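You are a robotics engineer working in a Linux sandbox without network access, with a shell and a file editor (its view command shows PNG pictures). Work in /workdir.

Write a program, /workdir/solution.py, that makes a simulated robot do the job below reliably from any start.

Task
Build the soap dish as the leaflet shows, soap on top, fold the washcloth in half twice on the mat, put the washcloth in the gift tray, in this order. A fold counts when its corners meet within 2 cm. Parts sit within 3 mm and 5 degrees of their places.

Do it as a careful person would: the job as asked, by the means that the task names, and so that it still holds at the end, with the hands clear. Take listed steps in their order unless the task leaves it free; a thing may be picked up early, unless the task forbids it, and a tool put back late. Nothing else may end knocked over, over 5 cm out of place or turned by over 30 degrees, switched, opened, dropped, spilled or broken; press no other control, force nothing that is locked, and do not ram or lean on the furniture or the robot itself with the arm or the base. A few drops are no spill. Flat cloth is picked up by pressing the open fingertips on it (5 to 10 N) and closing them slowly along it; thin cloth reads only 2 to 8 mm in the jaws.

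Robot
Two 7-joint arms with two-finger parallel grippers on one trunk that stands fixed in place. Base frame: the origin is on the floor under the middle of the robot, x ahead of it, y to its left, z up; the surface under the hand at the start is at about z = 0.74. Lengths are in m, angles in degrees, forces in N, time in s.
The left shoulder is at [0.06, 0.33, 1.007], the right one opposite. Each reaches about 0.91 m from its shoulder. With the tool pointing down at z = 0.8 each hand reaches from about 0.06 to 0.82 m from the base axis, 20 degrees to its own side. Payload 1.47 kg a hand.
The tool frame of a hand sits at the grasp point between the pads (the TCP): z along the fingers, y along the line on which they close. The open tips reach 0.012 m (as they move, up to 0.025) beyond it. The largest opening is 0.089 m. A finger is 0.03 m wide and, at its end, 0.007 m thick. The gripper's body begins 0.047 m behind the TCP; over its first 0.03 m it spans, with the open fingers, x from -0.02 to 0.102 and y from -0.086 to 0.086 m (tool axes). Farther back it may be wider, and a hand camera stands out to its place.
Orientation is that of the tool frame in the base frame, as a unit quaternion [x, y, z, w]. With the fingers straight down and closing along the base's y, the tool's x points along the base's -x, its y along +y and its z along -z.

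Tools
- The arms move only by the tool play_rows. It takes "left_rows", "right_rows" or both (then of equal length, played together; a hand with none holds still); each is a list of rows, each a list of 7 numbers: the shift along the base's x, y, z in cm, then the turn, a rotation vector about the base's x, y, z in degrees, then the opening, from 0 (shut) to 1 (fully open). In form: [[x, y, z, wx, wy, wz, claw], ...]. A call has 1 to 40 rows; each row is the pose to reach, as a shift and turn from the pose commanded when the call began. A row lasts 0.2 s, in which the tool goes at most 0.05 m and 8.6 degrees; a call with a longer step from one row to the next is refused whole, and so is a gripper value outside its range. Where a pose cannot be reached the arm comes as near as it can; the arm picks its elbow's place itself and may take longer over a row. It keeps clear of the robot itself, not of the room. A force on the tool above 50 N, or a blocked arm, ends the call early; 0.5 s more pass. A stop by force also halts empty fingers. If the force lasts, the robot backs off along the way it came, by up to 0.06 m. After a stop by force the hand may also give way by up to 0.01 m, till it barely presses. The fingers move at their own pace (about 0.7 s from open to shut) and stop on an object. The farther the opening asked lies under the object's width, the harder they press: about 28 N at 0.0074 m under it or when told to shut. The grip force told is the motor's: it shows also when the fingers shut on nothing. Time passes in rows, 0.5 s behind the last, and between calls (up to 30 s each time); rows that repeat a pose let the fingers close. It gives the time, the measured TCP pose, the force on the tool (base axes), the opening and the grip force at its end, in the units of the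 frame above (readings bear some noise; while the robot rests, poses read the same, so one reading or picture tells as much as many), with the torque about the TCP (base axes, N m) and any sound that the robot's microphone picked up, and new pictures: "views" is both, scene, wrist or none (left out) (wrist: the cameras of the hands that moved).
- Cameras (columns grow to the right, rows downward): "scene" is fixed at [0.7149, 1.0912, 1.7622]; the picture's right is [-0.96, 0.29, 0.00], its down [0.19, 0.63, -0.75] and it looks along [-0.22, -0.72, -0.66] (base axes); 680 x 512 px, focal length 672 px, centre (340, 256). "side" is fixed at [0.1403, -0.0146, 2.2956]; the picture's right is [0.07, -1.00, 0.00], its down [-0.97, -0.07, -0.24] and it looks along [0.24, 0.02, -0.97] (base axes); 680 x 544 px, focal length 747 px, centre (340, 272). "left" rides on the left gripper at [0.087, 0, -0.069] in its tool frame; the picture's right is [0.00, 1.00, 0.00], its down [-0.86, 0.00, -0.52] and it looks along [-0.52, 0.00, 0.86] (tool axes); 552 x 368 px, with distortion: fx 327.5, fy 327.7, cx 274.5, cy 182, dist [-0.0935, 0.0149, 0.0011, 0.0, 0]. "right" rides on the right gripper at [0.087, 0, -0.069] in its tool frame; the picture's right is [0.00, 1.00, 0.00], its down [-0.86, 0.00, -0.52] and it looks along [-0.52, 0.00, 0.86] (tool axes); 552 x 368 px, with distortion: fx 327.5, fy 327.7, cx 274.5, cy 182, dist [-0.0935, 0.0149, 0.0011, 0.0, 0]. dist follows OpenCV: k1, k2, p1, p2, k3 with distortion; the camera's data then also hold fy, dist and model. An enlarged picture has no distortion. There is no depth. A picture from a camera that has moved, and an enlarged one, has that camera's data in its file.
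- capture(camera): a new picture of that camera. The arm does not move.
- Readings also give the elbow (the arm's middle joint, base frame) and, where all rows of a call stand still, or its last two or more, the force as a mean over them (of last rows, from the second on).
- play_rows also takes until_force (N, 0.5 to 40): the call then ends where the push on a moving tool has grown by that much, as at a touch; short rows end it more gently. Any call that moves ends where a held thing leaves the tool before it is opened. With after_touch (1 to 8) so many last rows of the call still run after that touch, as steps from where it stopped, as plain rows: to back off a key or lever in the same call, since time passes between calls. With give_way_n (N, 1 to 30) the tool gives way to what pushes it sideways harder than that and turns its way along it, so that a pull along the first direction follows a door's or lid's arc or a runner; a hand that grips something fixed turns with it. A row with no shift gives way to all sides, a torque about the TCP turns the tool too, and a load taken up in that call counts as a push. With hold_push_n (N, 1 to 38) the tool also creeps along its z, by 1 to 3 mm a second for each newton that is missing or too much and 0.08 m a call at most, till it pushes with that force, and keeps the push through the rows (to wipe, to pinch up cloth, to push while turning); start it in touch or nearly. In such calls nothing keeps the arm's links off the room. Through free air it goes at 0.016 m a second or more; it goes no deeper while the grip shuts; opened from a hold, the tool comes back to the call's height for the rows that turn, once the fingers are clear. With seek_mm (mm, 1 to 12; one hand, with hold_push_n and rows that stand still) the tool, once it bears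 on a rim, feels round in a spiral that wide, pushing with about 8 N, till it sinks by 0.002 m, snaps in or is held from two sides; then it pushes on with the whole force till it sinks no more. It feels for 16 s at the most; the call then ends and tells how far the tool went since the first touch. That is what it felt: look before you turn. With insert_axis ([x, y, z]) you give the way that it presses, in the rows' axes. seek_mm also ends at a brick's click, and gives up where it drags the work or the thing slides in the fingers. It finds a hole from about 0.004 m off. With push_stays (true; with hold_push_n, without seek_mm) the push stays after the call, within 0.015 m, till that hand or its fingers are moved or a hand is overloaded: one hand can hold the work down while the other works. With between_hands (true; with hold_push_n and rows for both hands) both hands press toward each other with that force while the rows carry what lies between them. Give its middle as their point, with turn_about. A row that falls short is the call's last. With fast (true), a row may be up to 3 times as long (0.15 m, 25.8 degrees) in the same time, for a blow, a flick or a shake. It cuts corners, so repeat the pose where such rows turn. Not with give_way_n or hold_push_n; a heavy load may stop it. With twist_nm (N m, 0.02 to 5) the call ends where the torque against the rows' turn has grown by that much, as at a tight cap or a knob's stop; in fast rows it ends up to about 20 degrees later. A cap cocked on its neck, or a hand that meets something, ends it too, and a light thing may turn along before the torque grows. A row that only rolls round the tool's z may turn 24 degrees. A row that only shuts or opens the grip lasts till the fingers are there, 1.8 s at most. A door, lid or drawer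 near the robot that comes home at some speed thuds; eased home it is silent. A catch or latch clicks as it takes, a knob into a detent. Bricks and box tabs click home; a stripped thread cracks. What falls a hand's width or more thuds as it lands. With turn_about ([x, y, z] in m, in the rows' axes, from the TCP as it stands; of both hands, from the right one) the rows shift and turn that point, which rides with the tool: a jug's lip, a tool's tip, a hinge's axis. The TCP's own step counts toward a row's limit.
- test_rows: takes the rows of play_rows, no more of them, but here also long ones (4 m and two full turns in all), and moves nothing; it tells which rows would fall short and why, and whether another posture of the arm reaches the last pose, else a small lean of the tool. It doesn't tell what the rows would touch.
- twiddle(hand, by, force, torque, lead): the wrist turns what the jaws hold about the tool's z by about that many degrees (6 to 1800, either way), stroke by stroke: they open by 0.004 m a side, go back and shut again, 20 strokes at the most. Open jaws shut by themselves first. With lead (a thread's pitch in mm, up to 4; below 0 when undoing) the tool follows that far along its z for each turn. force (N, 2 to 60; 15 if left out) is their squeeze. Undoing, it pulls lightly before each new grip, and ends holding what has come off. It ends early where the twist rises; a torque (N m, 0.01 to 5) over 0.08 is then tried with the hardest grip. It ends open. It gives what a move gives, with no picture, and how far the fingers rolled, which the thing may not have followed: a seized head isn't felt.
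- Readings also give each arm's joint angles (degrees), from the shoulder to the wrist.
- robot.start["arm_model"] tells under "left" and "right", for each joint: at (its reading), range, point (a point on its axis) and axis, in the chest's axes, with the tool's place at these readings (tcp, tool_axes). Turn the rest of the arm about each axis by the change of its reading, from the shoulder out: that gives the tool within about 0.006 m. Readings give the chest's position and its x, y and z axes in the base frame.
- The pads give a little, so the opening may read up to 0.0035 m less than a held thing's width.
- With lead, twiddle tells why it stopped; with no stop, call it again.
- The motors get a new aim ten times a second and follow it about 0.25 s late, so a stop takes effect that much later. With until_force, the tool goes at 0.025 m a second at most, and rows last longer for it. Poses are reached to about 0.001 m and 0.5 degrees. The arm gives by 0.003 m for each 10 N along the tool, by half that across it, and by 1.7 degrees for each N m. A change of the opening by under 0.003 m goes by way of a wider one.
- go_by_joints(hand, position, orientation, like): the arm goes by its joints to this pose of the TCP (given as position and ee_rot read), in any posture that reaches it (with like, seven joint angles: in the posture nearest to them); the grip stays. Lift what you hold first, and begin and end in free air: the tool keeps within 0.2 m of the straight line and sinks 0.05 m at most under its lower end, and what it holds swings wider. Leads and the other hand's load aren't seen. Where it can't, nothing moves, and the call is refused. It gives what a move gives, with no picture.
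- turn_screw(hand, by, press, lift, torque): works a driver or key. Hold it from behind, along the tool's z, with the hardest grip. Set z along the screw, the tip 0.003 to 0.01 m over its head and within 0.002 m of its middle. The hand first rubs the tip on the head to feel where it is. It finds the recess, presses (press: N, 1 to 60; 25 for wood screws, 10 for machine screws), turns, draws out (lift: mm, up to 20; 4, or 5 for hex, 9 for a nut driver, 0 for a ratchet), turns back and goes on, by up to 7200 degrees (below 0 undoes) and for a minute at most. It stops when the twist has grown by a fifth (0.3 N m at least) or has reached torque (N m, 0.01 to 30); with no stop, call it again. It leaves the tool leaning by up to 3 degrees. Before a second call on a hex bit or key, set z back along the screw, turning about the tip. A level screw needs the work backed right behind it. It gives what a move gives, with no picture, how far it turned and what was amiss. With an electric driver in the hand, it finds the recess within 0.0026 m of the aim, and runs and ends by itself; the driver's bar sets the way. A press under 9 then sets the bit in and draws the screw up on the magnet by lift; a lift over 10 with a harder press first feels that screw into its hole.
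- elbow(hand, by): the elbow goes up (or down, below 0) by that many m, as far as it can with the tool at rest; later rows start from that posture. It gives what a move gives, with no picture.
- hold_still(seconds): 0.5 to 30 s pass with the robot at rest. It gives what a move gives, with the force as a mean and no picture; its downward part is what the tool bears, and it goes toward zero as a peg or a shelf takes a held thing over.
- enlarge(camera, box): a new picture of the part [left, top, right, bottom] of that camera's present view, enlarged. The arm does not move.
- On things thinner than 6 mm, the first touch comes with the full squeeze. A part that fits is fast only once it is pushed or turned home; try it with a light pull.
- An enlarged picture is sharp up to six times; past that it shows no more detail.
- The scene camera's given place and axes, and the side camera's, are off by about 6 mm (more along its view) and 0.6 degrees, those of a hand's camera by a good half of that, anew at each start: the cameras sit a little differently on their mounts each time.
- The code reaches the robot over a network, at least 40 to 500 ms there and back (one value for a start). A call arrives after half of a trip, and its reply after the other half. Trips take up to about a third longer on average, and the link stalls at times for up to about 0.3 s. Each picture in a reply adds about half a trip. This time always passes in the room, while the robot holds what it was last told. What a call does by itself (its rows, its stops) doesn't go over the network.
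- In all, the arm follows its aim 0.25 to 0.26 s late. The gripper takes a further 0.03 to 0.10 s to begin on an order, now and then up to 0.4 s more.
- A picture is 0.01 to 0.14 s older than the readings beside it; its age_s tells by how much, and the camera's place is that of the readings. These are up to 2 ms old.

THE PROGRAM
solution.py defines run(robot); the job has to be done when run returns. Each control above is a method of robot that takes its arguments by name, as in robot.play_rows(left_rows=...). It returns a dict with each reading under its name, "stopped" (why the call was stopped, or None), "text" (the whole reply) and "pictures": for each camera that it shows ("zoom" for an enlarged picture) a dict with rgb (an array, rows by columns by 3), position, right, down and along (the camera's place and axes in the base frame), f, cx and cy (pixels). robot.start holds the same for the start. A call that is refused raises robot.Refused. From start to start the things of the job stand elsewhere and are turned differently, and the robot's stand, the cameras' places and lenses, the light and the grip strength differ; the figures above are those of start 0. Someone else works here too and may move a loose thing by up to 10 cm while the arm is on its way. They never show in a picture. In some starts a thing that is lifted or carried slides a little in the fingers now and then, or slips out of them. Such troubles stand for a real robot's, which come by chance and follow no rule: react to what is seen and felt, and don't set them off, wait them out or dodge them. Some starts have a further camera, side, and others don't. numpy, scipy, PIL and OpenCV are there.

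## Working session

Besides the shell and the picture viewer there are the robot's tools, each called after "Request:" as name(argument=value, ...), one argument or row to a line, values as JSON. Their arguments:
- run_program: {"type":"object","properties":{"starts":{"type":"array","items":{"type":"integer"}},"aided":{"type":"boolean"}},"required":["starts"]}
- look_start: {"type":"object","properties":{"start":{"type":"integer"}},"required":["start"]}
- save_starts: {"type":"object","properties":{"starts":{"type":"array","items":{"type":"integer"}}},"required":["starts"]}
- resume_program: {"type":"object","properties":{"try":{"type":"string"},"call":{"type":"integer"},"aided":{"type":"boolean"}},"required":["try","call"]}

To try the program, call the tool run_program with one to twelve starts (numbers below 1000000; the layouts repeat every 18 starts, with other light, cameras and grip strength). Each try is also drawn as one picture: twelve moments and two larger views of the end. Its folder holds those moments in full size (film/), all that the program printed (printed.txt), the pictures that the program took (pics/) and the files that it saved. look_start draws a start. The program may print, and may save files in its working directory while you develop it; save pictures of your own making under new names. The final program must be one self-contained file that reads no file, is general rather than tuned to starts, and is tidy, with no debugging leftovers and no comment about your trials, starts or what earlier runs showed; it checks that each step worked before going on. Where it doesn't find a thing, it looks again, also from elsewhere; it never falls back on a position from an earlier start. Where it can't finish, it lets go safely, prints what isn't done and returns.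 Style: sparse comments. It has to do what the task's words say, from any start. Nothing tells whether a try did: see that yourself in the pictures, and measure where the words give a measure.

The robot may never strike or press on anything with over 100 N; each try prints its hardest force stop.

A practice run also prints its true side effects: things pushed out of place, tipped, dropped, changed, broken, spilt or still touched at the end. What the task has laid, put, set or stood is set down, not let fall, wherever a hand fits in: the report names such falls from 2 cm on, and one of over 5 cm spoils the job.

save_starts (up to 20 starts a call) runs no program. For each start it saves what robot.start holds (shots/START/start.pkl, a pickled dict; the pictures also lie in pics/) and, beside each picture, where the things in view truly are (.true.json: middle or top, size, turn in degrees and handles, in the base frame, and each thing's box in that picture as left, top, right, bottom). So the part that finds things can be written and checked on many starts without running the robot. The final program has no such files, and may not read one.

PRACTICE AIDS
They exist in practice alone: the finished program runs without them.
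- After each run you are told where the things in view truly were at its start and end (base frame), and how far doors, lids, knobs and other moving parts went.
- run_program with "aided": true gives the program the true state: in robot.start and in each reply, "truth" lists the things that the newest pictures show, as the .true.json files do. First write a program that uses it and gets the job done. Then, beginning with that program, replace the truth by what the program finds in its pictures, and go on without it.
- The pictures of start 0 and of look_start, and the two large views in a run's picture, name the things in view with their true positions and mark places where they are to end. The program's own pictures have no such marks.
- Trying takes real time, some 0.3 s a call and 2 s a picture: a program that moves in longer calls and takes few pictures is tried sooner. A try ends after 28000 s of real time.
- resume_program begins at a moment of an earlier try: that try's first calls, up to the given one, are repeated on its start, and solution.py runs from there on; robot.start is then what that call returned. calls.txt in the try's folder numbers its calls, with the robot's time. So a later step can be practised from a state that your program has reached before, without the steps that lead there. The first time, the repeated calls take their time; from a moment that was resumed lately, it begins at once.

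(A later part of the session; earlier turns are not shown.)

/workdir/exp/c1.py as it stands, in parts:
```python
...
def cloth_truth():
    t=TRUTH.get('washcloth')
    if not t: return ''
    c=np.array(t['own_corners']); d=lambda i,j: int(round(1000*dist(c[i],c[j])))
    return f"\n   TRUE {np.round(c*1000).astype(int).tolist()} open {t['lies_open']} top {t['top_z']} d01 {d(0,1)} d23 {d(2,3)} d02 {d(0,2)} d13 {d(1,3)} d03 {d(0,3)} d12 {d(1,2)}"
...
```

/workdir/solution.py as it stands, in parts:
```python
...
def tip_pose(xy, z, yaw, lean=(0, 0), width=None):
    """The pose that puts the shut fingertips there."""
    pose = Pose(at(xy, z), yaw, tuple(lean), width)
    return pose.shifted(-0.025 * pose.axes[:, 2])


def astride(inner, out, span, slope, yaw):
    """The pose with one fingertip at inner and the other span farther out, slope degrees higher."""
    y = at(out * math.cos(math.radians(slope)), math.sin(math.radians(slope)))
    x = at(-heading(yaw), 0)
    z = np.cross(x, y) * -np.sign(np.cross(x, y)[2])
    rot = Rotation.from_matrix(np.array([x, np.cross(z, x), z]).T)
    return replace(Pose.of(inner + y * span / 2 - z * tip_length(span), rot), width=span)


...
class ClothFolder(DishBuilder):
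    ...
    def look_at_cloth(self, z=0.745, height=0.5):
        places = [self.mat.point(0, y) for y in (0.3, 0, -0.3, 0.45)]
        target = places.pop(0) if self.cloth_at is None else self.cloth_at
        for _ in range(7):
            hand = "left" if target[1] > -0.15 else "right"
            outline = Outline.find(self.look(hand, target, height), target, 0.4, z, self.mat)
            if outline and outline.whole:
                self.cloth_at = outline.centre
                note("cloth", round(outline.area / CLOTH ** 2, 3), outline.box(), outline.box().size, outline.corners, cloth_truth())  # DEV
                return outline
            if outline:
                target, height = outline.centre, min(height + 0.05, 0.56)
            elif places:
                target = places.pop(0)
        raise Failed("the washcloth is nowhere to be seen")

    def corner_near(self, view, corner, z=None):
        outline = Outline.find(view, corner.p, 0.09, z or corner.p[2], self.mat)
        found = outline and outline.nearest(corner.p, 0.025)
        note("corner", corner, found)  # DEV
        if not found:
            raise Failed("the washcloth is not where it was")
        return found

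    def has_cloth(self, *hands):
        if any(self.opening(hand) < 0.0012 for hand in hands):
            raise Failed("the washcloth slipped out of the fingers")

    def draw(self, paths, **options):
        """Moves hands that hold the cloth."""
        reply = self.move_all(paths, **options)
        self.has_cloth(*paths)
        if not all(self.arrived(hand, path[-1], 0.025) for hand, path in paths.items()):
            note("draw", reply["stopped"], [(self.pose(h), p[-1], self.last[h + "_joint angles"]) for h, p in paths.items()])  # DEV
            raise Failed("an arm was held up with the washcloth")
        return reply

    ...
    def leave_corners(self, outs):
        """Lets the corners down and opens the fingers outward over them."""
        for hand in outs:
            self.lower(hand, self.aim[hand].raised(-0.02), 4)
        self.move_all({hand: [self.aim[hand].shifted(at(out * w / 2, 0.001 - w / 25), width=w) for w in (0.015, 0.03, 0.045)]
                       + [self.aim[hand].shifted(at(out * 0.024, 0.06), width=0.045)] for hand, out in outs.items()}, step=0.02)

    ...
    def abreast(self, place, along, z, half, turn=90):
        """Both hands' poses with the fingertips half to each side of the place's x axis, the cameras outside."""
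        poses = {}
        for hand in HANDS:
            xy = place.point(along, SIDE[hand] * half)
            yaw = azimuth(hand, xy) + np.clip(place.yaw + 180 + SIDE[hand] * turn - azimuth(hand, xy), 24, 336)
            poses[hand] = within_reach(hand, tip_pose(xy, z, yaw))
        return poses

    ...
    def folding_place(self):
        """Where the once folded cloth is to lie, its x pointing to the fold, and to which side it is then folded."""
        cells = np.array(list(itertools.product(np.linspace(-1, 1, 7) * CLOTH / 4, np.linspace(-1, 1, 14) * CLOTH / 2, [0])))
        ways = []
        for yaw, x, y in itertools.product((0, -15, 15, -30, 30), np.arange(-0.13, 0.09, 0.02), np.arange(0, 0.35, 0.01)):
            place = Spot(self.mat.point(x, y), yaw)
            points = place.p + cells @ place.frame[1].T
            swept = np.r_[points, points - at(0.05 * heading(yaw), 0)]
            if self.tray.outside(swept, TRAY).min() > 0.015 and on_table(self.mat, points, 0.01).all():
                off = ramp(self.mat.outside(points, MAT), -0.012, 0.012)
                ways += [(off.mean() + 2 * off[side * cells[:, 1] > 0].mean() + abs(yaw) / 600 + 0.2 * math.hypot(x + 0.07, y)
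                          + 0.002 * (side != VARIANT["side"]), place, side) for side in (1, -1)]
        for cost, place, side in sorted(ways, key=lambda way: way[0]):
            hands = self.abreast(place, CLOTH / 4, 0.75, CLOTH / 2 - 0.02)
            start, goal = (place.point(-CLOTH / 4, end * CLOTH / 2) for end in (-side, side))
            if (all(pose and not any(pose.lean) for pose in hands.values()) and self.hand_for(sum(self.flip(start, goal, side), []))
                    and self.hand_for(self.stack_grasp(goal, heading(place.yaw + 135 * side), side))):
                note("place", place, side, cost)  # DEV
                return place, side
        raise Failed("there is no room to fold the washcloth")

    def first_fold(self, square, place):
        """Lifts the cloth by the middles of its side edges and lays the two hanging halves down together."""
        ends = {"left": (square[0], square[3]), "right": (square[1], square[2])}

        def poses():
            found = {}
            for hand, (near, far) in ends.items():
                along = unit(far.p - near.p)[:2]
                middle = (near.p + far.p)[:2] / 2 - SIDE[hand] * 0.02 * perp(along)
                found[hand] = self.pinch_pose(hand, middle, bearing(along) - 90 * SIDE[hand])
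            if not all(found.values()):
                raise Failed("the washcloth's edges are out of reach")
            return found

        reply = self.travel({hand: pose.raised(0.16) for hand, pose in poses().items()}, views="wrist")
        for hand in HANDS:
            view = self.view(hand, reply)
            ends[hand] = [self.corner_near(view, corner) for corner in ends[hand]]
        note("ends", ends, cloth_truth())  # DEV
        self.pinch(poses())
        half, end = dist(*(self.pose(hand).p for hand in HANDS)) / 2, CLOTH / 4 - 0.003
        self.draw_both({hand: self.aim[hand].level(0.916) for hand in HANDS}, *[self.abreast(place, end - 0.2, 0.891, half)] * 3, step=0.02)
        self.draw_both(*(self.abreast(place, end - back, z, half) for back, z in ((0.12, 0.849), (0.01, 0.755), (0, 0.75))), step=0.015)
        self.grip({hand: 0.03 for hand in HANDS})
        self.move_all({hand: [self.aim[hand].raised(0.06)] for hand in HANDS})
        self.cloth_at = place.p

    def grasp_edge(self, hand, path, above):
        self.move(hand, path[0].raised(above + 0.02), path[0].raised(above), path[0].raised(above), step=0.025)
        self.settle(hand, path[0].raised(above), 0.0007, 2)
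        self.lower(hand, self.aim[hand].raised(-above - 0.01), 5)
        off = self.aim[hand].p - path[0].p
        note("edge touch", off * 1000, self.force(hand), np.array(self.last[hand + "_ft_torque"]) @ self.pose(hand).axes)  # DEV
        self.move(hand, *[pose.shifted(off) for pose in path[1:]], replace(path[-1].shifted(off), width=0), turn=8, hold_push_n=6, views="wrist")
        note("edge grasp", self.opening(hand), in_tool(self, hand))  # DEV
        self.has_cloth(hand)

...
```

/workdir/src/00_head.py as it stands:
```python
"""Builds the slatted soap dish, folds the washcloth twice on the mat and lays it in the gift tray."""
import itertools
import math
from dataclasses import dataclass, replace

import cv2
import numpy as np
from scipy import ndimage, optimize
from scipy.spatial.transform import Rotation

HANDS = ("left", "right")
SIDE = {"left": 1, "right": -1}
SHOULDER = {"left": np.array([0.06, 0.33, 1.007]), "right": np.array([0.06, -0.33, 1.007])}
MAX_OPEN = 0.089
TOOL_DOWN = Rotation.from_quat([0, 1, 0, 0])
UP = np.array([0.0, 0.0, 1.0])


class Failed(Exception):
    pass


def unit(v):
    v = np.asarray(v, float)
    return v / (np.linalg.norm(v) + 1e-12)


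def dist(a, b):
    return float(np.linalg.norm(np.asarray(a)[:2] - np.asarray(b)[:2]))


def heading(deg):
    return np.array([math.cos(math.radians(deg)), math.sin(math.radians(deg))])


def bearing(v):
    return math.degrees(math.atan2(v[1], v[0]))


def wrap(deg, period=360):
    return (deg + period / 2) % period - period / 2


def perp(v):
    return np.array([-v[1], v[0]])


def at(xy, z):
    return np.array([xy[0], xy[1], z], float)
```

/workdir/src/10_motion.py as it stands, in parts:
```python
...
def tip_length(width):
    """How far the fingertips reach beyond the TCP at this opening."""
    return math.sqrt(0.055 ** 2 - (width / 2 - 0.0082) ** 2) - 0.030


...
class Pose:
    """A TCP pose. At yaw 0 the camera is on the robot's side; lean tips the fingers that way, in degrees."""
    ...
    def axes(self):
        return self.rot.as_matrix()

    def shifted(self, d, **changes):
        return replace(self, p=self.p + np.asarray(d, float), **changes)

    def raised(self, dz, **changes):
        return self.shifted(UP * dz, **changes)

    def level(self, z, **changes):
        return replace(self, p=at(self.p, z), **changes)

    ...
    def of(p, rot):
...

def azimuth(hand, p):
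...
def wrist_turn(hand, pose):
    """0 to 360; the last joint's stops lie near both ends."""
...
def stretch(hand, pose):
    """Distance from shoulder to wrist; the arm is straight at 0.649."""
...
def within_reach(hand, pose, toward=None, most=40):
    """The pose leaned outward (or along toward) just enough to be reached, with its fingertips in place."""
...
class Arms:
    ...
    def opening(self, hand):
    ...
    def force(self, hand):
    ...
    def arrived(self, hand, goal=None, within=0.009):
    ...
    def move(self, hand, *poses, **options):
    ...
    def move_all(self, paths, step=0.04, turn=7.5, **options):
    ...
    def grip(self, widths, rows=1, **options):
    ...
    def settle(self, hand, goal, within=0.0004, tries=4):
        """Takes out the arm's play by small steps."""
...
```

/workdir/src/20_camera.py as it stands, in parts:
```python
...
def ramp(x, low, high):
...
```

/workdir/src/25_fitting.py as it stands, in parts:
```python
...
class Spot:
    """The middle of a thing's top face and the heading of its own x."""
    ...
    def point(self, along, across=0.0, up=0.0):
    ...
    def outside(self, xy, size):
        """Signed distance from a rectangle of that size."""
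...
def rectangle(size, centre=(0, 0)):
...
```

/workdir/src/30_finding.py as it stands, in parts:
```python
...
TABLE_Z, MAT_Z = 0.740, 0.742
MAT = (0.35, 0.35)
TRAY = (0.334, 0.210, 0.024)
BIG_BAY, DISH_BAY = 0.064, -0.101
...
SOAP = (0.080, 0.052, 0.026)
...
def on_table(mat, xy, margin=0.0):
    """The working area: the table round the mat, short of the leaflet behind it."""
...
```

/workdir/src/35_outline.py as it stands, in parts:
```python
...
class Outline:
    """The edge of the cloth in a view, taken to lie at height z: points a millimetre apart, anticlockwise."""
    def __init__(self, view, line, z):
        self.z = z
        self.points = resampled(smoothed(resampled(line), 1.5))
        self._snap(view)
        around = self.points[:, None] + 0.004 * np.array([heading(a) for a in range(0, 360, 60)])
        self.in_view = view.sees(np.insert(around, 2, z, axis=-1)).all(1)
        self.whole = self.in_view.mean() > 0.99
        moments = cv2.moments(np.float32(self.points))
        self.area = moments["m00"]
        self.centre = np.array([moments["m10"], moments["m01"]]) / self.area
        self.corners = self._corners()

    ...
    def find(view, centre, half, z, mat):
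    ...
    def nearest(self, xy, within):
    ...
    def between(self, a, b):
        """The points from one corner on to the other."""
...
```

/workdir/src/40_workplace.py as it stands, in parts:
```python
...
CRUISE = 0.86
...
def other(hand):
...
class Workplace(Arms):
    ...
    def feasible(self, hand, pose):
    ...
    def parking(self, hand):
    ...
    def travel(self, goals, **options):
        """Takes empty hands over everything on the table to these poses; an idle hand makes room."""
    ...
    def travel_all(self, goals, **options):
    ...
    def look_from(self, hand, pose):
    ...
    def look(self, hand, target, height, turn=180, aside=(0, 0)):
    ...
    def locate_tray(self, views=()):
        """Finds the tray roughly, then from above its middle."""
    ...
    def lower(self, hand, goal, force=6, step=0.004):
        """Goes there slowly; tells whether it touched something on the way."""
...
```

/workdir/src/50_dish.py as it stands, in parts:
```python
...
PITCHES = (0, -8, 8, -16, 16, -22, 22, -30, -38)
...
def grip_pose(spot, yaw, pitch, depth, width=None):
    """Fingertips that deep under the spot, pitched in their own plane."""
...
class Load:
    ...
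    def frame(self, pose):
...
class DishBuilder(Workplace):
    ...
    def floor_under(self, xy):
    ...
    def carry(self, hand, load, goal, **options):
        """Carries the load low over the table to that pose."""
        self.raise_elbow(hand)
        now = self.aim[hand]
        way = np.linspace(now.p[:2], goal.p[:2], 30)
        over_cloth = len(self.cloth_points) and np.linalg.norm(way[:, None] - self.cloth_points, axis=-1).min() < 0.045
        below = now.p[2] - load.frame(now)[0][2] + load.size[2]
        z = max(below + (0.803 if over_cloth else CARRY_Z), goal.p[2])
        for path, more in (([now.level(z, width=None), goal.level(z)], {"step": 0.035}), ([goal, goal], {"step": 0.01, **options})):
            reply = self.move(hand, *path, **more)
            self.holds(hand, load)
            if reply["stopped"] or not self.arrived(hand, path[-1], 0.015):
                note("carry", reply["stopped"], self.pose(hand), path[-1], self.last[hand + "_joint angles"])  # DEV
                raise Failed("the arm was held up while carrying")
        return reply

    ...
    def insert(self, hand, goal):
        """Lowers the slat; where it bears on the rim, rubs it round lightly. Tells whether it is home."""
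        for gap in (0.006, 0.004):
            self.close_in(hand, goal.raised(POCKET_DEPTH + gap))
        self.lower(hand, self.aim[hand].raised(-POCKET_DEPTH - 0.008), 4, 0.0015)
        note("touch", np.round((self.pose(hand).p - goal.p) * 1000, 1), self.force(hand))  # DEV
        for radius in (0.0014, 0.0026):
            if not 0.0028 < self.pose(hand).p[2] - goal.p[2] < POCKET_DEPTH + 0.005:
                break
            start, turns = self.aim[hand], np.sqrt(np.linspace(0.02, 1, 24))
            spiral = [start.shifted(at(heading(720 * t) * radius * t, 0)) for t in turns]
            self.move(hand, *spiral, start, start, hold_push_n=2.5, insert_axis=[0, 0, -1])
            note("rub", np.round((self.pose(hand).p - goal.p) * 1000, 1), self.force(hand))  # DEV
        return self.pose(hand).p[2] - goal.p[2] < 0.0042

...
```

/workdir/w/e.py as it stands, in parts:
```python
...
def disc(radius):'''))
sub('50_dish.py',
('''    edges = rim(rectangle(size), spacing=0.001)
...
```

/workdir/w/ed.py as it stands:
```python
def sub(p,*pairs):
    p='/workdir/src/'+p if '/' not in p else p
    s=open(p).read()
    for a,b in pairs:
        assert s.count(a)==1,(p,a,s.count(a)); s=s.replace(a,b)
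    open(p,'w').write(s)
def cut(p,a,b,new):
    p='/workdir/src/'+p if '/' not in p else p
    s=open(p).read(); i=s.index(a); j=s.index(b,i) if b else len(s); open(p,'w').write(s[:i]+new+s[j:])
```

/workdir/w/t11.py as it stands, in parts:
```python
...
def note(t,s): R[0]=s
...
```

View /workdir/w/a.png

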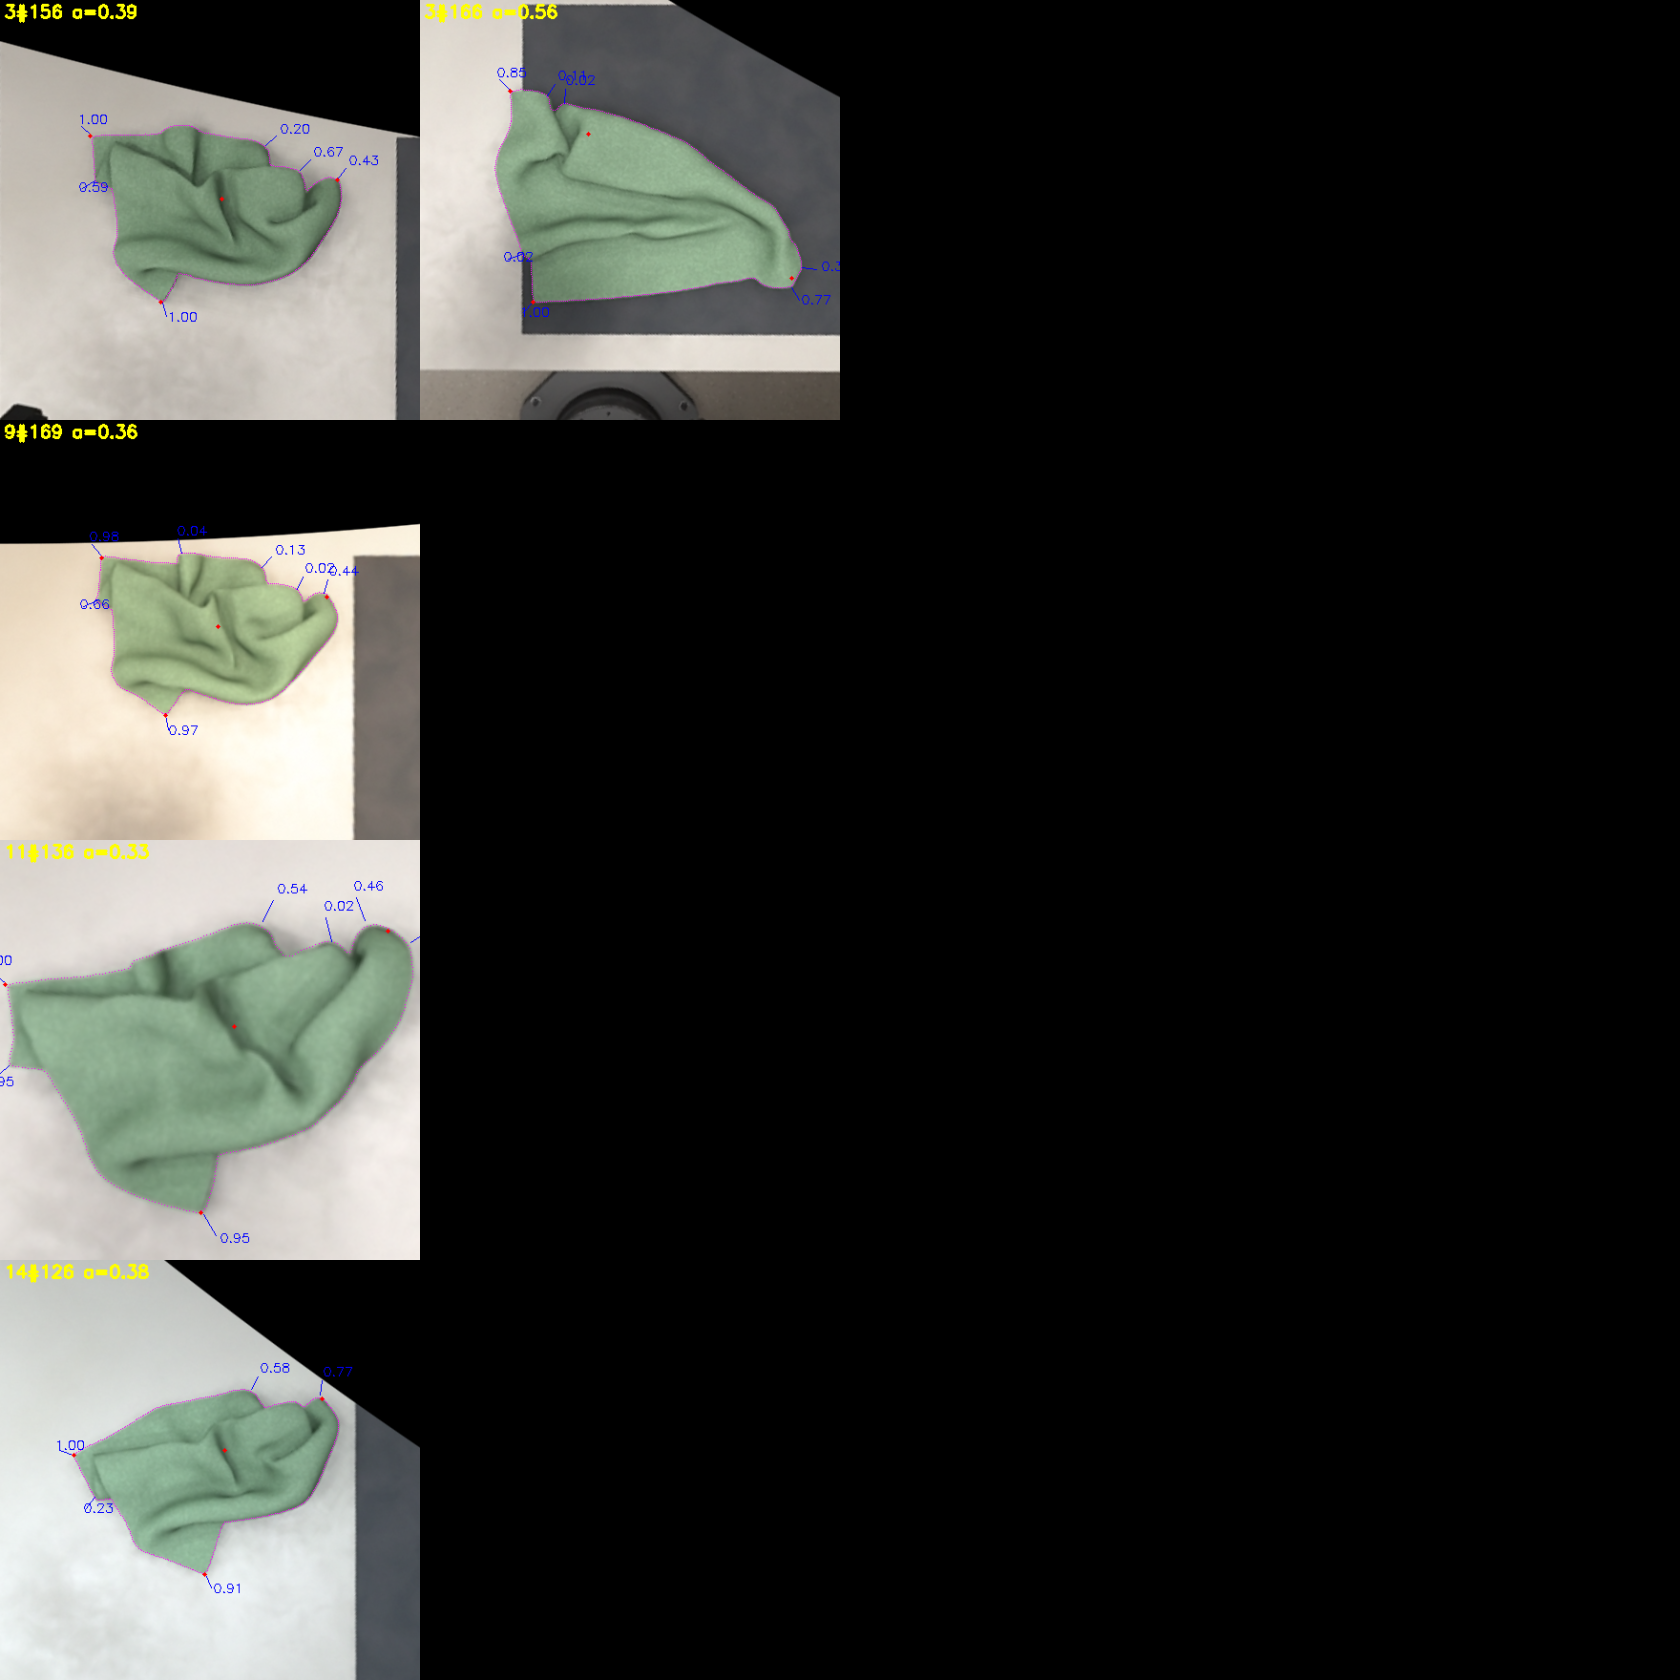

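```bash
cd /workdir
cp src/60_cloth.py w/60_old.py
cat > src/55_cloth_grips.py <<'E'
# ---------------------------------------------------------------- taking hold of the washcloth

CLOTH = 0.298
PINCH_WIDTH = 0.04
HANG_Z = 1.06


def tip_pose(xy, z, yaw, lean=(0, 0), width=None):
    """The pose that puts the shut fingertips there."""
    pose = Pose(at(xy, z), yaw, tuple(lean), width)
    return pose.shifted(-0.025 * pose.axes[:, 2])


def astride(inner, out, span, slope, yaw, pitch):
    """The pose with one fingertip at inner and the other span farther out, slope degrees higher."""
    y = at(out * math.cos(math.radians(slope)), math.sin(math.radians(slope)))
    x = at(-heading(yaw), 0)
    z = np.cross(x, y) * -np.sign(np.cross(x, y)[2])
    rot = Rotation.from_matrix(np.array([x, np.cross(z, x), z]).T) * Rotation.from_euler("y", -pitch, degrees=True)
    tips = inner + y * span / 2 + UP * 0.011 * abs(math.sin(math.radians(pitch)))
    return replace(Pose.of(tips - rot.apply(UP) * tip_length(span), rot), width=span)


@dataclass
class Scoop:
    """One finger holds the cloth down at some depth from its edge; the other comes along the ground and turns the edge up.

    Rise is the cloth's pressed thickness. With draw, the inner finger first takes the top layer back by so much.
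    """
    edge: np.ndarray
    out: np.ndarray
    yaw: float
    depth: float
    rise: float
    push: float = 0.005
    last_slope: float = 15
    draw: float = 0.0
    pitch: float = 0.0

    def _pose(self, span, slope, undrawn=0.0):
        return astride(self.edge + at(self.out * (undrawn - self.depth), self.rise), self.out, span, slope, self.yaw, self.pitch)

    def _grounded(self, span):
        return -math.degrees(math.asin(self.rise / (span + 0.007)))

    @property
    def skim(self):
        wide = self.depth + 0.01
        drawing = [self._pose(wide, -3, undrawn) for undrawn in np.linspace(self.draw, 0, 6 if self.draw else 0)]
        return drawing + [self._pose(span, self._grounded(span)) for span in np.linspace(wide, self.depth - self.push, 6)]

    @property
    def roll(self):
        span = self.depth - self.push
        return [self._pose(span * max(1 - t, 0), np.interp(t, [0, 0.77], [self._grounded(span), self.last_slope]))
                for t in np.arange(1, 9) / 7]

    @property
    def extremes(self):
        return [self.skim[0], self.skim[-1], self.roll[-1]]

    @property
    def lookout(self):
        return tip_pose(self.edge[:2] + 0.02 * heading(self.yaw), 0.85, self.yaw, heading(self.yaw) * self.pitch, 0.06)


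class ClothHandler(DishBuilder):
    def __init__(self, robot):
        super().__init__(robot)
        self.cloth_at = None

    def look_at_cloth(self, z, height):
        places = [self.mat.point(0, y) for y in (0.3, 0, -0.3, 0.5)]
        target = places.pop(0) if self.cloth_at is None else self.cloth_at
        outline = None
        for _ in range(7):
            hand = "left" if target[1] > -0.15 else "right"
            outline = Outline.find(self.look(hand, target, height), target, 0.4, z, self.mat)
            if outline and outline.whole:
                break
            if outline:
                target, height = outline.centre, min(height + 0.05, 0.56)
            elif places:
                target, height = places.pop(0), 0.5
        if not outline:
            raise Failed("the washcloth is nowhere to be seen")
        self.cloth_at = outline.centre
        note("cloth", round(outline.area / CLOTH ** 2, 3), outline.box(), outline.box().size, outline.corners, cloth_truth())  # DEV
        return outline

    def corner_near(self, view, corner):
        outline = Outline.find(view, corner.p, 0.09, corner.p[2], self.mat)
        found = outline and outline.nearest(corner.p, 0.025)
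        note("corner", corner, found)  # DEV
        if not found:
            raise Failed("the washcloth is not where it was")
        return found

    def has_cloth(self, hand):
        return self.width[hand] < 0.001 < self.opening(hand)

    def draw(self, paths, **options):
        """Moves hands that hold the cloth."""
        reply = self.move_all(paths, **options)
        if not all(map(self.has_cloth, paths)):
            raise Failed("the washcloth slipped out of the fingers")
        if not all(self.arrived(hand, path[-1], 0.025) for hand, path in paths.items()):
            note("draw", reply["stopped"], [(self.pose(h), p[-1], self.last[h + "_joint angles"]) for h, p in paths.items()])  # DEV
            raise Failed("an arm was held up with the washcloth")
        return reply

    def clears_tray(self, pose):
        wide = 0.06 + 0.3 * pose.width
        body = [(x, y, -0.047) for x, y in itertools.product((-0.02, 0.02), np.linspace(-wide, wide, 7))] + [(0.06, 0, -0.047), (0.1, 0, -0.047)]
        tips = [(x, y * (pose.width / 2 + 0.008), 0.022) for x, y in itertools.product((-0.015, 0.015), (-1, 1))]
        points = pose.p + np.array(body + tips) @ pose.axes.T
        top = np.where(self.dish.outside(points, SOAP) < 0.02, 0.803, np.where(self.tray.outside(points, TRAY) < 0.008, 0.777, 0))
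        return (points[:, 2] > top).all()

    def able(self, hand, poses):
        return all(self.feasible(hand, pose) and self.clears_tray(pose) for pose in poses)

    def scoop_at(self, edge, out, yaw, depth, rise, **more):
        """Where the mat's edge would trip the outer finger, that one floats."""
        step = self.mat.outside(edge[:2], MAT) < -0.002 < self.mat.outside(edge[:2] + 0.018 * out, MAT)
        return Scoop(at(edge, self.floor_under(edge[:2])), out, yaw, depth, rise - 0.0015 * step, **more)

    def take_edges(self, scoops, above=0.02):
        tops = {hand: scoop.skim[0].raised(above) for hand, scoop in scoops.items()}
        self.move_all({hand: [top.raised(0.025), top, top] for hand, top in tops.items()}, step=0.025)
        for hand, top in tops.items():
            self.settle(hand, top, 0.0007, 2)
            self.lower(hand, self.aim[hand].raised(-above - 0.01), 5)
            note("edge touch", (self.aim[hand].p - scoops[hand].skim[0].p) * 1000, self.force(hand))  # DEV
        for parts in ({hand: s.skim for hand, s in scoops.items()}, {hand: s.skim[-1:] + s.roll for hand, s in scoops.items()}):
            self.move_all({hand: [pose.raised(self.aim[hand].p[2] - part[0].p[2]) for pose in part[1:]] for hand, part in parts.items()},
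                          turn=8, hold_push_n=6.5)
            note("scoop", [(self.opening(h), self.force(h)) for h in scoops])  # DEV
        if any(self.opening(hand) > 0.012 for hand in scoops):
            self.grip({hand: 0 for hand in scoops})
        if not all(map(self.has_cloth, scoops)):
            raise Failed("the fingers missed the washcloth's edge")

    def pinch_pose(self, hand, point, yaw):
        for turn, pitch in sorted(itertools.product((0, -15, 15, -30, 30), PITCHES), key=lambda q: abs(q[0]) + abs(q[1])):
            pose = grip_pose(Spot(at(point, self.floor_under(point[:2]) + 0.003), 0), yaw + turn, pitch, 0, PINCH_WIDTH)
            if self.feasible(hand, pose) and self.feasible(hand, pose.level(CRUISE)):
                return pose
        return None

    def pinch(self, poses):
        """Presses both fingertips on the cloth and shuts them along it, which takes the top layer alone."""
        self.move_all({hand: [pose.raised(0.05), pose.raised(0.025)] for hand, pose in poses.items()}, step=0.03)
        for hand, pose in poses.items():
            self.lower(hand, pose.raised(-0.012), 5)
        self.move_all({hand: [replace(self.aim[hand], width=w) for w in np.linspace(PINCH_WIDTH, 0, 6)[1:]] for hand in poses}, hold_push_n=7)
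        note("pinched", [(self.pose(h), self.opening(h)) for h in poses])  # DEV
        if not all(map(self.has_cloth, poses)):
            raise Failed("the fingers did not pinch up the washcloth")

    def corner_grip(self, hand, corner, side, layered):
        """How to take that corner with the camera to that side: a scoop, or a pinch where layers lie on each other."""
        if layered:
            return self.pinch_pose(hand, corner.point(-0.032), corner.yaw + 90 * side)
        for turn, pitch in sorted(itertools.product((0, -20, 20), PITCHES), key=lambda q: abs(q[0]) + abs(q[1])):
            scoop = self.scoop_at(corner.p, heading(corner.yaw + turn), corner.yaw + turn + 90 * side, 0.023, 0.004, last_slope=8, pitch=pitch)
            if self.able(hand, scoop.extremes + [scoop.lookout]):
                return scoop
        return None

    def take_corners(self, corners, sides, layered):
        grips = {hand: self.corner_grip(hand, corner, sides[hand], layered) for hand, corner in corners.items()}
        reply = self.travel({hand: grip.raised(0.1) if layered else grip.lookout for hand, grip in grips.items()}, views="wrist")
        for hand, corner in corners.items():
            grips[hand] = self.corner_grip(hand, self.corner_near(self.view(hand, reply), corner), sides[hand], layered) or grips[hand]
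        if layered:
            self.pinch(grips)
        else:
            self.take_edges(grips)

    def leave_corners(self, outs):
        """Lets the corners down and opens the fingers outward over them."""
        for hand in outs:
            self.lower(hand, self.aim[hand].raised(-0.02), 4)
        self.move_all({hand: [self.aim[hand].shifted(at(out * w / 2, 0.001 - w / 25), width=w) for w in (0.015, 0.03, 0.045)]
                       + [self.aim[hand].shifted(at(out * 0.024, 0.06), width=0.045)] for hand, out in outs.items()}, step=0.02)

    def abreast(self, place, along, z, half, turn=90):
        """Both hands' poses with the fingertips half to each side of the place's x axis, the cameras outside."""
        poses = {}
        for hand in HANDS:
            xy = place.point(along, SIDE[hand] * half)
            yaw = azimuth(hand, xy) + np.clip(place.yaw + 180 + SIDE[hand] * turn - azimuth(hand, xy), 24, 336)
            poses[hand] = within_reach(hand, tip_pose(xy, z, yaw))
        return poses

    def draw_both(self, *stations, **options):
        return self.draw({hand: [station[hand] for station in stations] for hand in HANDS}, **options)
E
cat > src/58_unfold.py <<'E'
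# ---------------------------------------------------------------- opening the washcloth out

class ClothSpreader(ClothHandler):
    def __init__(self, robot):
        super().__init__(robot)
        self.tried = []

    def lane(self):
        """The y at which the open cloth lies nearest to the mat's middle, clear of the tray."""
        grid = np.array(list(itertools.product(np.linspace(-0.22, 0.14, 10), np.linspace(-0.15, 0.15, 7))))
        return next(y for y in np.arange(max(self.mat.p[1], -0.14), 1, 0.01)
                    if self.tray.outside(grid + [self.mat.p[0], y], TRAY).min() > 0.03)

    def promise(self, corner):
        return corner.score - 0.2 * sum(dist(corner.p, p) < 0.02 for p in self.tried)

    def trail(self, hand, goal, way, lead_in):
        """Draws the held cloth along that way to the goal, by these points and heights, and leaves it there."""
        start = self.aim[hand]
        yaw = min((azimuth(hand, goal) + np.clip((bearing(way) + side - azimuth(hand, goal)) % 360, 30, 330) for side in (90, -90)),
                  key=lambda yaw: abs(wrap(yaw - start.yaw)))
        points = lead_in + [(goal - 0.02 * way, 0.78), (goal, 0.758)]
        yaws = [start.yaw] + [yaw] * (len(points) - 1)
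        self.draw({hand: [start.raised(0.04)] + [within_reach(hand, tip_pose(*point, yaw), most=70) for point, yaw in zip(points, yaws)]}, step=0.03)
        out = perp(heading(yaw))
        self.leave_corners({hand: out * np.sign(out @ way)})
        self.cloth_at = goal - 0.15 * way

    def dangle(self, hand):
        """Lets the held cloth hang free and trails it along the table."""
        way, now = np.array([0.0, -SIDE[hand]]), self.aim[hand]
        goal = np.array([min(self.mat.p[0] - 0.08, 0.6), self.lane() - 0.06 if hand == "left" else min(self.lane() + 0.22, 0.25)])
        self.trail(hand, goal, way, [(now.p, max(now.p[2], 1.0)), (goal - 0.36 * way, 1.16), (goal - 0.33 * way, 1.1)])

    def drag_corner(self, outline, layered):
        """Draws a corner out of the heap, to where both hands reach the cloth."""
        goal = np.array([self.mat.p[0] - 0.08, self.lane() - 0.06])
        ways = [(self.promise(corner) - dist(corner.p, SHOULDER[hand]) + (corner.p[:2] - outline.centre) @ unit(goal - outline.centre)
                 - abs((corner.yaw + 90 * side - azimuth(hand, corner.p)) % 360 - 180) / 2000, hand, corner, side)
                for corner in outline.corners for hand in HANDS for side in (1, -1)]
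        for _, hand, corner, side in sorted(ways, key=lambda way: -way[0]):
            if 40 < (corner.yaw + 90 * side - azimuth(hand, corner.p)) % 360 < 320 and self.corner_grip(hand, corner, side, layered):
                break
        else:
            raise Failed("the washcloth is out of reach")
        self.tried.append(corner.p)
        self.take_corners({hand: corner}, {hand: side}, layered)
        if layered or hand == "right" or outline.centre[1] - goal[1] < 0.2:
            self.dangle(hand)
        else:
            middle = np.maximum(corner.point(0.04)[:2], [self.mat.p[0] - 0.15, -1])
            self.trail(hand, goal, unit(goal - middle), [(middle, 0.82)])

    def best_pair(self, outline, layered):
        """Two corners that seem to share an edge, one for each hand, and the side on which each camera rides."""
        pairs = []
        for left, right in itertools.permutations(outline.corners, 2):
            line = left.p[:2] - right.p[:2]
            side = int(np.sign(perp(line) @ (left.p[:2] - outline.centre)))
            edge = len(outline.between(*(left, right)[::side])) * 0.001
            merit = (self.promise(left) + self.promise(right) - 6 * (edge - np.linalg.norm(line)) - 4 * abs(edge - CLOTH)
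                     + 0.2 * side + 0.5 * (unit(line)[1] - 1))
            if merit > 1.3 and 0.19 < np.linalg.norm(line) < CLOTH + 0.025 and line[1] > 0.05:
                pairs.append((merit, {"left": left, "right": right}, {hand: SIDE[hand] * side for hand in HANDS}))
        for merit, corners, sides in sorted(pairs, key=lambda pair: -pair[0]):
            if all(self.corner_grip(hand, corners[hand], sides[hand], layered) for hand in HANDS):
                note("pair", merit, corners, sides)  # DEV
                return corners, sides
        return None

    def spread_out(self, corners, sides, layered):
        """Hangs the cloth from two corners, pulls that edge straight and draws the cloth over the table's near edge."""
        self.tried += [corner.p for corner in corners.values()]
        self.take_corners(corners, sides, layered)
        edge = Spot(np.array([self.mat.p[0] - 0.22, self.lane(), TABLE_Z]), 0)
        half = dist(*(self.pose(hand).p for hand in HANDS)) / 2 - 0.01
        self.draw_both({hand: self.aim[hand].raised(0.08) for hand in HANDS}, self.abreast(edge, 0.05, HANG_Z, half),
                       *[self.abreast(edge, -0.05, HANG_Z, half)] * 2, step=0.035)
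        for _ in range(3):
            wide = self.abreast(edge, -0.05, HANG_Z, CLOTH / 2)
            reply = self.move_all({hand: [wide[hand]] for hand in HANDS}, step=0.002, until_force=2.5)
            half = dist(*(self.pose(hand).p for hand in HANDS)) / 2
            note("taut", half, [self.force(h) for h in HANDS], [self.opening(h) for h in HANDS])  # DEV
            if not reply["stopped"] or self.force("right")[1] - self.force("left")[1] > 2:
                break
        if not all(map(self.has_cloth, HANDS)):
            raise Failed("the washcloth slipped out of the fingers")
        half, end = half - 0.002, CLOTH + 0.035
        self.draw_both(self.abreast(edge, -0.05, 0.86, half), self.abreast(edge, 0.05, 0.81, half),
                       self.abreast(edge, end - 0.04, 0.785, half, 120), self.abreast(edge, end, 0.758, half, 135), step=0.025)
        self.leave_corners({hand: heading(self.aim[hand].yaw + 90 * SIDE[hand]) for hand in HANDS})
        self.cloth_at, self.tried = edge.point(end - CLOTH / 2), []

    def open_further(self, outline):
        filled = outline.area / np.prod(outline.box().size)
        layered = outline.area < 0.6 * CLOTH ** 2 and filled > 0.85 or self.tray.outside(outline.centre, TRAY) < 0
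        pair = self.best_pair(outline, layered)
        if pair:
            self.spread_out(*pair, layered)
        else:
            self.drag_corner(outline, layered)

    def free_hands(self):
        """Lays down what hangs from a hand and takes both hands up, open."""
        holding = [hand for hand in HANDS if self.has_cloth(hand) and self.aim[hand].p[2] > 0.83][:1]
        for hand in HANDS:
            if hand not in holding:
                self.move(hand, *[self.aim[hand].raised(0.003, width=max(self.width[hand], 0.03))] * 2)
                self.move(hand, self.aim[hand].level(max(self.aim[hand].p[2], CRUISE)), step=0.02)
        for hand in holding:
            self.travel_all({other(hand): self.parking(other(hand))})
            self.dangle(hand)
E
cat > src/60_cloth.py <<'E'
# ---------------------------------------------------------------- folding the washcloth

MAX_CLOTH_STEPS = 24
# For no, one and two folds: the outline's height, the camera's, and the bounds of the sides along and across the first fold's way.
SHAPES = ((0.745, 0.5, (0.276, 0.315), (0.276, 0.315)),
          (0.749, 0.42, (0.136, 0.162), (0.28, 0.318)),
          (0.756, 0.32, (0.134, 0.168), (0.132, 0.178)))


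class ClothFolder(ClothSpreader):
    def __init__(self, robot):
        super().__init__(robot)
        self.folds = 0
        self.fold_yaw = 0
        self.fold_side = 1
        self.misses = 0

    def corners_of(self, outline):
        """Near left, near right, far right and far left, as seen toward the first fold, if the cloth has its due shape."""
        box = outline.box()
        turn = wrap(box.yaw - self.fold_yaw, 90)
        size = box.size if abs(wrap(box.yaw - self.fold_yaw - turn, 180)) < 45 else box.size[::-1]
        box = replace(box, yaw=self.fold_yaw + turn)
        corners = [outline.nearest(box.point(*xy), 0.04) for xy in np.roll(rectangle(size), -1, 0)]
        if not all(corners):
            return None
        sides = [dist(corners[i - 1].p, corners[i].p) for i in range(4)]
        note("sides", self.folds, np.round(sides, 3), outline.area / np.prod(size))  # DEV
        if not all(low < side < high for side, (low, high) in zip(sides, SHAPES[self.folds][2:] * 2)) or outline.area < 0.85 * np.prod(size):
            return None
        self.fold_yaw = box.yaw
        return corners

    def flip(self, corner, goal, side):
        """How to take the two layers near that corner, carry them over to the goal and leave them there."""
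        way, length = unit((goal - corner)[:2]), dist(goal, corner)
        start = corner[:2] - side * (0.037, 0.03, 0.044)[self.misses % 3] * perp(way)
        yaw, end = bearing(way) + 90 * side, length - 0.018

        def pose(u, height, width=0.0):
            return tip_pose(start + way * u, 0.754 + height, yaw, way * np.interp(u, [0.03, 0.08, 0.2], [0, 10, -35]), width)

        arc = [pose(u, min(0.8 * math.sqrt(u * (length - u)), 0.9 * (end - u) + 0.012)) for u in np.linspace(0.03, end, 14)]
        away = [pose(end + u, up, width) for u, up, width in ((0.008, 0.014, 0.012), (0.018, 0.015, 0.016), (0.043, 0.024, 0.016), (0.048, 0.07, 0.016))]
        return self.scoop_at(start, -way, yaw, 0.023, 0.007, draw=0.01), arc, away

    def flipping_hand(self, corner, goal, side):
        scoop, arc, away = self.flip(corner, goal, side)
        poses = scoop.extremes + arc[1::2] + away[2:]
        return min((hand for hand in HANDS if self.able(hand, poses)), key=lambda hand: max(stretch(hand, p) for p in poses), default=None)

    def stack_scoops(self, corner, yaw, side):
        """The right hand's ways to take all four layers beside that corner."""
        out = heading(yaw + 180)
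        edge = corner[:2] + side * (0.02, 0.016, 0.024)[self.misses % 3] * perp(out)
        scoops = [self.scoop_at(edge, out, yaw + turn, 0.033, 0.0135, push=0.011, last_slope=-10) for turn in (-90 * side, 90 * side)]
        return [scoop for scoop in scoops if self.able("right", scoop.extremes)]

    def folding_place(self):
        """Where the once folded cloth is to lie, its x pointing to the fold, and to which side it is then folded."""
        cells = np.array(list(itertools.product(np.linspace(-1, 1, 7) * CLOTH / 4, np.linspace(-1, 1, 14) * CLOTH / 2, [0])))
        ways = []
        for yaw, x, y in itertools.product((0, -15, 15, -30, 30), np.arange(-0.13, 0.09, 0.01), np.arange(-0.02, 0.35, 0.01)):
            place = Spot(self.mat.point(x, y), yaw)
            points = place.p + cells @ place.frame[1].T
            swept = np.r_[points, points - at(0.05 * heading(yaw), 0)]
            if self.tray.outside(swept, TRAY).min() > 0.015 and on_table(self.mat, points, 0.01).all():
                off = ramp(self.mat.outside(points, MAT), -0.025, 0.012)
                ways += [(off.mean() + 2 * off[side * cells[:, 1] > 0].mean() + abs(yaw) / 600 + 0.2 * math.hypot(x + 0.06, y)
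                          - 0.002 * side, place, side) for side in (1, -1)]
        for cost, place, side in sorted(ways, key=lambda way: way[0]):
            hands = self.abreast(place, CLOTH / 4, 0.75, CLOTH / 2 - 0.02)
            start, goal = (place.point(0.006 - CLOTH / 4, end * (CLOTH / 2 + 0.004)) for end in (-side, side))
            if (all(pose and not any(pose.lean) for pose in hands.values()) and self.flipping_hand(start, goal, side)
                    and self.stack_scoops(goal, place.yaw, side)):
                note("place", place, side, cost)  # DEV
                return place, side
        raise Failed("there is no room to fold the washcloth")

    def first_fold(self, square):
        """Lifts the cloth by the middles of its side edges and lays the two hanging halves down together."""
        place, self.fold_side = self.folding_place()
        ends = {"left": (square[0], square[3]), "right": (square[1], square[2])}

        def poses():
            found = {}
            for hand, (near, far) in ends.items():
                along = unit(far.p - near.p)[:2]
                middle = (near.p + far.p)[:2] / 2 - SIDE[hand] * 0.02 * perp(along) - 0.002 * along
                found[hand] = self.pinch_pose(hand, middle, bearing(along) - 90 * SIDE[hand])
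            if not all(found.values()):
                raise OutOfPlace("the washcloth's edges are out of reach")
            return found

        reply = self.travel({hand: pose.raised(0.16) for hand, pose in poses().items()}, views="wrist")
        for hand in HANDS:
            view = self.view(hand, reply)
            ends[hand] = [self.corner_near(view, corner) for corner in ends[hand]]
        self.pinch(poses())
        self.folds, self.fold_yaw, self.cloth_at = 1, place.yaw, place.p
        half, end = dist(*(self.pose(hand).p for hand in HANDS)) / 2, CLOTH / 4 - 0.005
        self.draw_both({hand: self.aim[hand].level(0.916) for hand in HANDS}, *[self.abreast(place, end - 0.2, 0.891, half)] * 3, step=0.02)
        self.draw_both(*(self.abreast(place, end - back, z, half) for back, z in ((0.12, 0.849), (0.01, 0.755), (0, 0.75))), step=0.015)
        self.grip({hand: 0.03 for hand in HANDS})
        self.move_all({hand: [self.aim[hand].raised(0.06)] for hand in HANDS})

    def second_fold(self, corners):
        """Turns one end over onto the other; a short drag on the layer below takes up the inner layer's slack."""
        side = self.fold_side
        goal, corner = corners[:2][::side]
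        middle = np.mean([c.p for c in corners], 0)[:2] + unit(goal.p - corner.p)[:2] * CLOTH / 4
        hand = self.flipping_hand(corner.p, goal.p, side)
        if not hand or self.mat.outside(middle, MAT) > max(self.mat.outside(self.folding_place()[0].point(0, side * CLOTH / 4), MAT), -0.08) + 0.03:
            raise OutOfPlace("the washcloth lies badly for the second fold")
        corner = self.corner_near(self.look_from(hand, self.flip(corner.p, goal.p, side)[0].lookout), corner)
        scoop, arc, away = self.flip(corner.p, goal.p, side)
        self.take_edges({hand: scoop}, 0.012)
        if not 0.0035 < self.opening(hand) < 0.0072:
            raise Failed("the fingers did not take both layers flat")
        self.folds, self.cloth_at = 2, middle
        self.draw({hand: arc[:9]}, step=0.025)
        self.draw({hand: arc[9:]}, step=0.02)
        self.lower(hand, self.aim[hand].raised(-0.02), 3, 0.003)
        self.move(hand, self.aim[hand].shifted(at(-0.008 * scoop.out, 0)), step=0.003, hold_push_n=3, insert_axis=[0, 0, -1])
        self.move(hand, *away, step=0.012)

    def laying(self, scoop):
        """The way into the big compartment, along one of its diagonals; gives the poses and where the held edge then faces."""
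        ways = []
        for out in (heading(self.tray.yaw + 90 * k) for k in range(4)):
            aside, yaw = -self.fold_side * perp(out), scoop.yaw + bearing(out) - bearing(scoop.out)
            end, along = self.tray.point(BIG_BAY)[:2] + 0.052 * out + 0.062 * aside, unit(out + 0.85 * aside)
            path = [within_reach("right", tip_pose(end + along * u, z, yaw, -out * lean))
                    for u, z, lean in ((-0.2, 0.99, 10), (-0.19, 0.935, 10), (-0.14, 0.875, 10), (-0.02, 0.778, 0), (0, 0.762, 0))]
            if all(pose and self.feasible("right", pose) for pose in path):
                turn = abs(wrist_turn("right", path[0]) - wrist_turn("right", scoop.skim[0]))
                ways.append((turn / 30 + sum(np.linalg.norm(pose.lean) for pose in path) / 5, path, out))
        return min(ways, key=lambda way: way[0], default=None)

    def lay_in_tray(self, corners):
        hand, corner = "right", corners[self.fold_side < 0]
        self.locate_tray()

        def plan():
            plans = [(self.laying(scoop), scoop) for scoop in self.stack_scoops(corner.p, self.fold_yaw, self.fold_side)]
            if not any(way for way, _ in plans):
                raise OutOfPlace("the folded washcloth is out of reach")
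            return next((scoop, *way[1:]) for way, scoop in plans if way)

        corner = self.corner_near(self.look_from(hand, within_reach(hand, plan()[0].lookout)), corner)
        scoop, path, out = plan()
        self.take_edges({hand: scoop}, 0.025)
        if not 0.0078 < self.opening(hand) < 0.012:
            raise Failed("the fingers did not take all four layers flat")
        hold, inward = scoop.edge[:2] - scoop.out * scoop.depth, unit(self.cloth_at[:2] - corner.p[:2])
        self.draw({hand: [within_reach(hand, tip_pose(hold + inward * u, z, scoop.yaw, -10 * scoop.out))
                          for u, z in ((0.005, 0.79), (0.04, 0.86), (0.07, 0.95), (0.07, 0.99))]}, step=0.025)
        self.fold_yaw, self.cloth_at = bearing(-out), self.tray.point(BIG_BAY)
        self.draw({hand: path[:1] * 3}, step=0.03)
        self.draw({hand: path[1:]}, step=0.015)
        self.move(hand, *[path[-1].shifted(at(out * u, up), width=width) for u, up, width
                          in ((0.006, 0, 0.02), (0.014, 0.004, 0.03), (0.03, 0.018, 0.03), (0.04, 0.07, 0.03))], step=0.012)

    def cloth_step(self):
        """Does the next thing that the cloth needs; tells whether it is finished."""
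        outline = self.look_at_cloth(*SHAPES[self.folds][:2])
        corners = self.corners_of(outline)
        dev_state(self, corners)  # DEV
        in_tray = corners and all(Spot(self.tray.point(BIG_BAY), self.tray.yaw).outside(c.p, (0.2, 0.2)) < 0.006 for c in corners)
        try:
            if not corners:
                raise OutOfPlace("the washcloth does not have its due shape")
            if self.folds == 0:
                self.first_fold(corners)
            elif self.folds == 1:
                self.second_fold(corners)
            elif not in_tray:
                self.lay_in_tray(corners)
            else:
                return True
        except OutOfPlace as why:
            note("REOPEN", self.folds, why)  # DEV
            self.folds = self.fold_yaw = 0
            self.open_further(outline)
        return False

    def fold_cloth(self):
        for _ in range(MAX_CLOTH_STEPS):
            try:
                if self.cloth_step():
                    return
                self.misses = 0
            except Failed as trouble:
                note("TROUBLE", trouble)  # DEV
                self.misses += 1
                self.free_hands()
        raise Failed("the washcloth does not come out right")
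E
python3 - <<'E'
exec(open('/workdir/w/ed.py').read())
sub('00_head.py',("class Failed(Exception):\n    pass\n","class Failed(Exception):\n    pass\n\n\nclass OutOfPlace(Failed):\n    \"\"\"The cloth has to be spread out anew.\"\"\"\n"))
sub('35_outline.py',("self.whole = self.in_view.mean() > 0.99","self.whole = self.in_view.all()"))
sub('50_dish.py',("goal.p[2] < 0.0042","goal.p[2] < 0.0056"))
E
cat w/t10.py | head -30; ls w/t*.py; grep -l folding_place w/*.py
```

```text
exec(open('/workdir/w/lib.py').read())
for run in sys.argv[1:]:
    out=[]
    for n,(f,i) in shots('runs/'+run).items():
        r=pickle.load(open(f,'rb')); h='right'
        P=Pose.of(r[h+'_position'],Rotation.from_quat(r[h+'_ee_rot']))
        line=unit(P.p-0.247*P.axes[:,2]-SHOULDER[h]); e,u=(unit(v-line*(v@line)) for v in (r[h+'_elbow']-SHOULDER[h],UP))
        sw=math.degrees(math.atan2(np.cross(u,e)@line,e@u))
        out.append(f"{n}:az{azimuth(h,P.p):.0f} t{wrist_turn(h,P):.0f} sw{sw:.0f} ey{r[h+'_elbow'][1]:.2f}")
    print(run,' | '.join(out[:48]))
w/t1.py
w/t10.py
w/t11.py
w/t12.py
w/t13.py
w/t14.py
w/t15.py
w/t16.py
w/t17.py
w/t18.py
w/t19.py
w/t2.py
w/t20.py
w/t21.py
w/t22.py
w/t23.py
w/t3.py
w/t4.py
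w/t5.py
w/t6.py
w/t7.py
w/t8.py
w/t9.py
w/60_old.py
```

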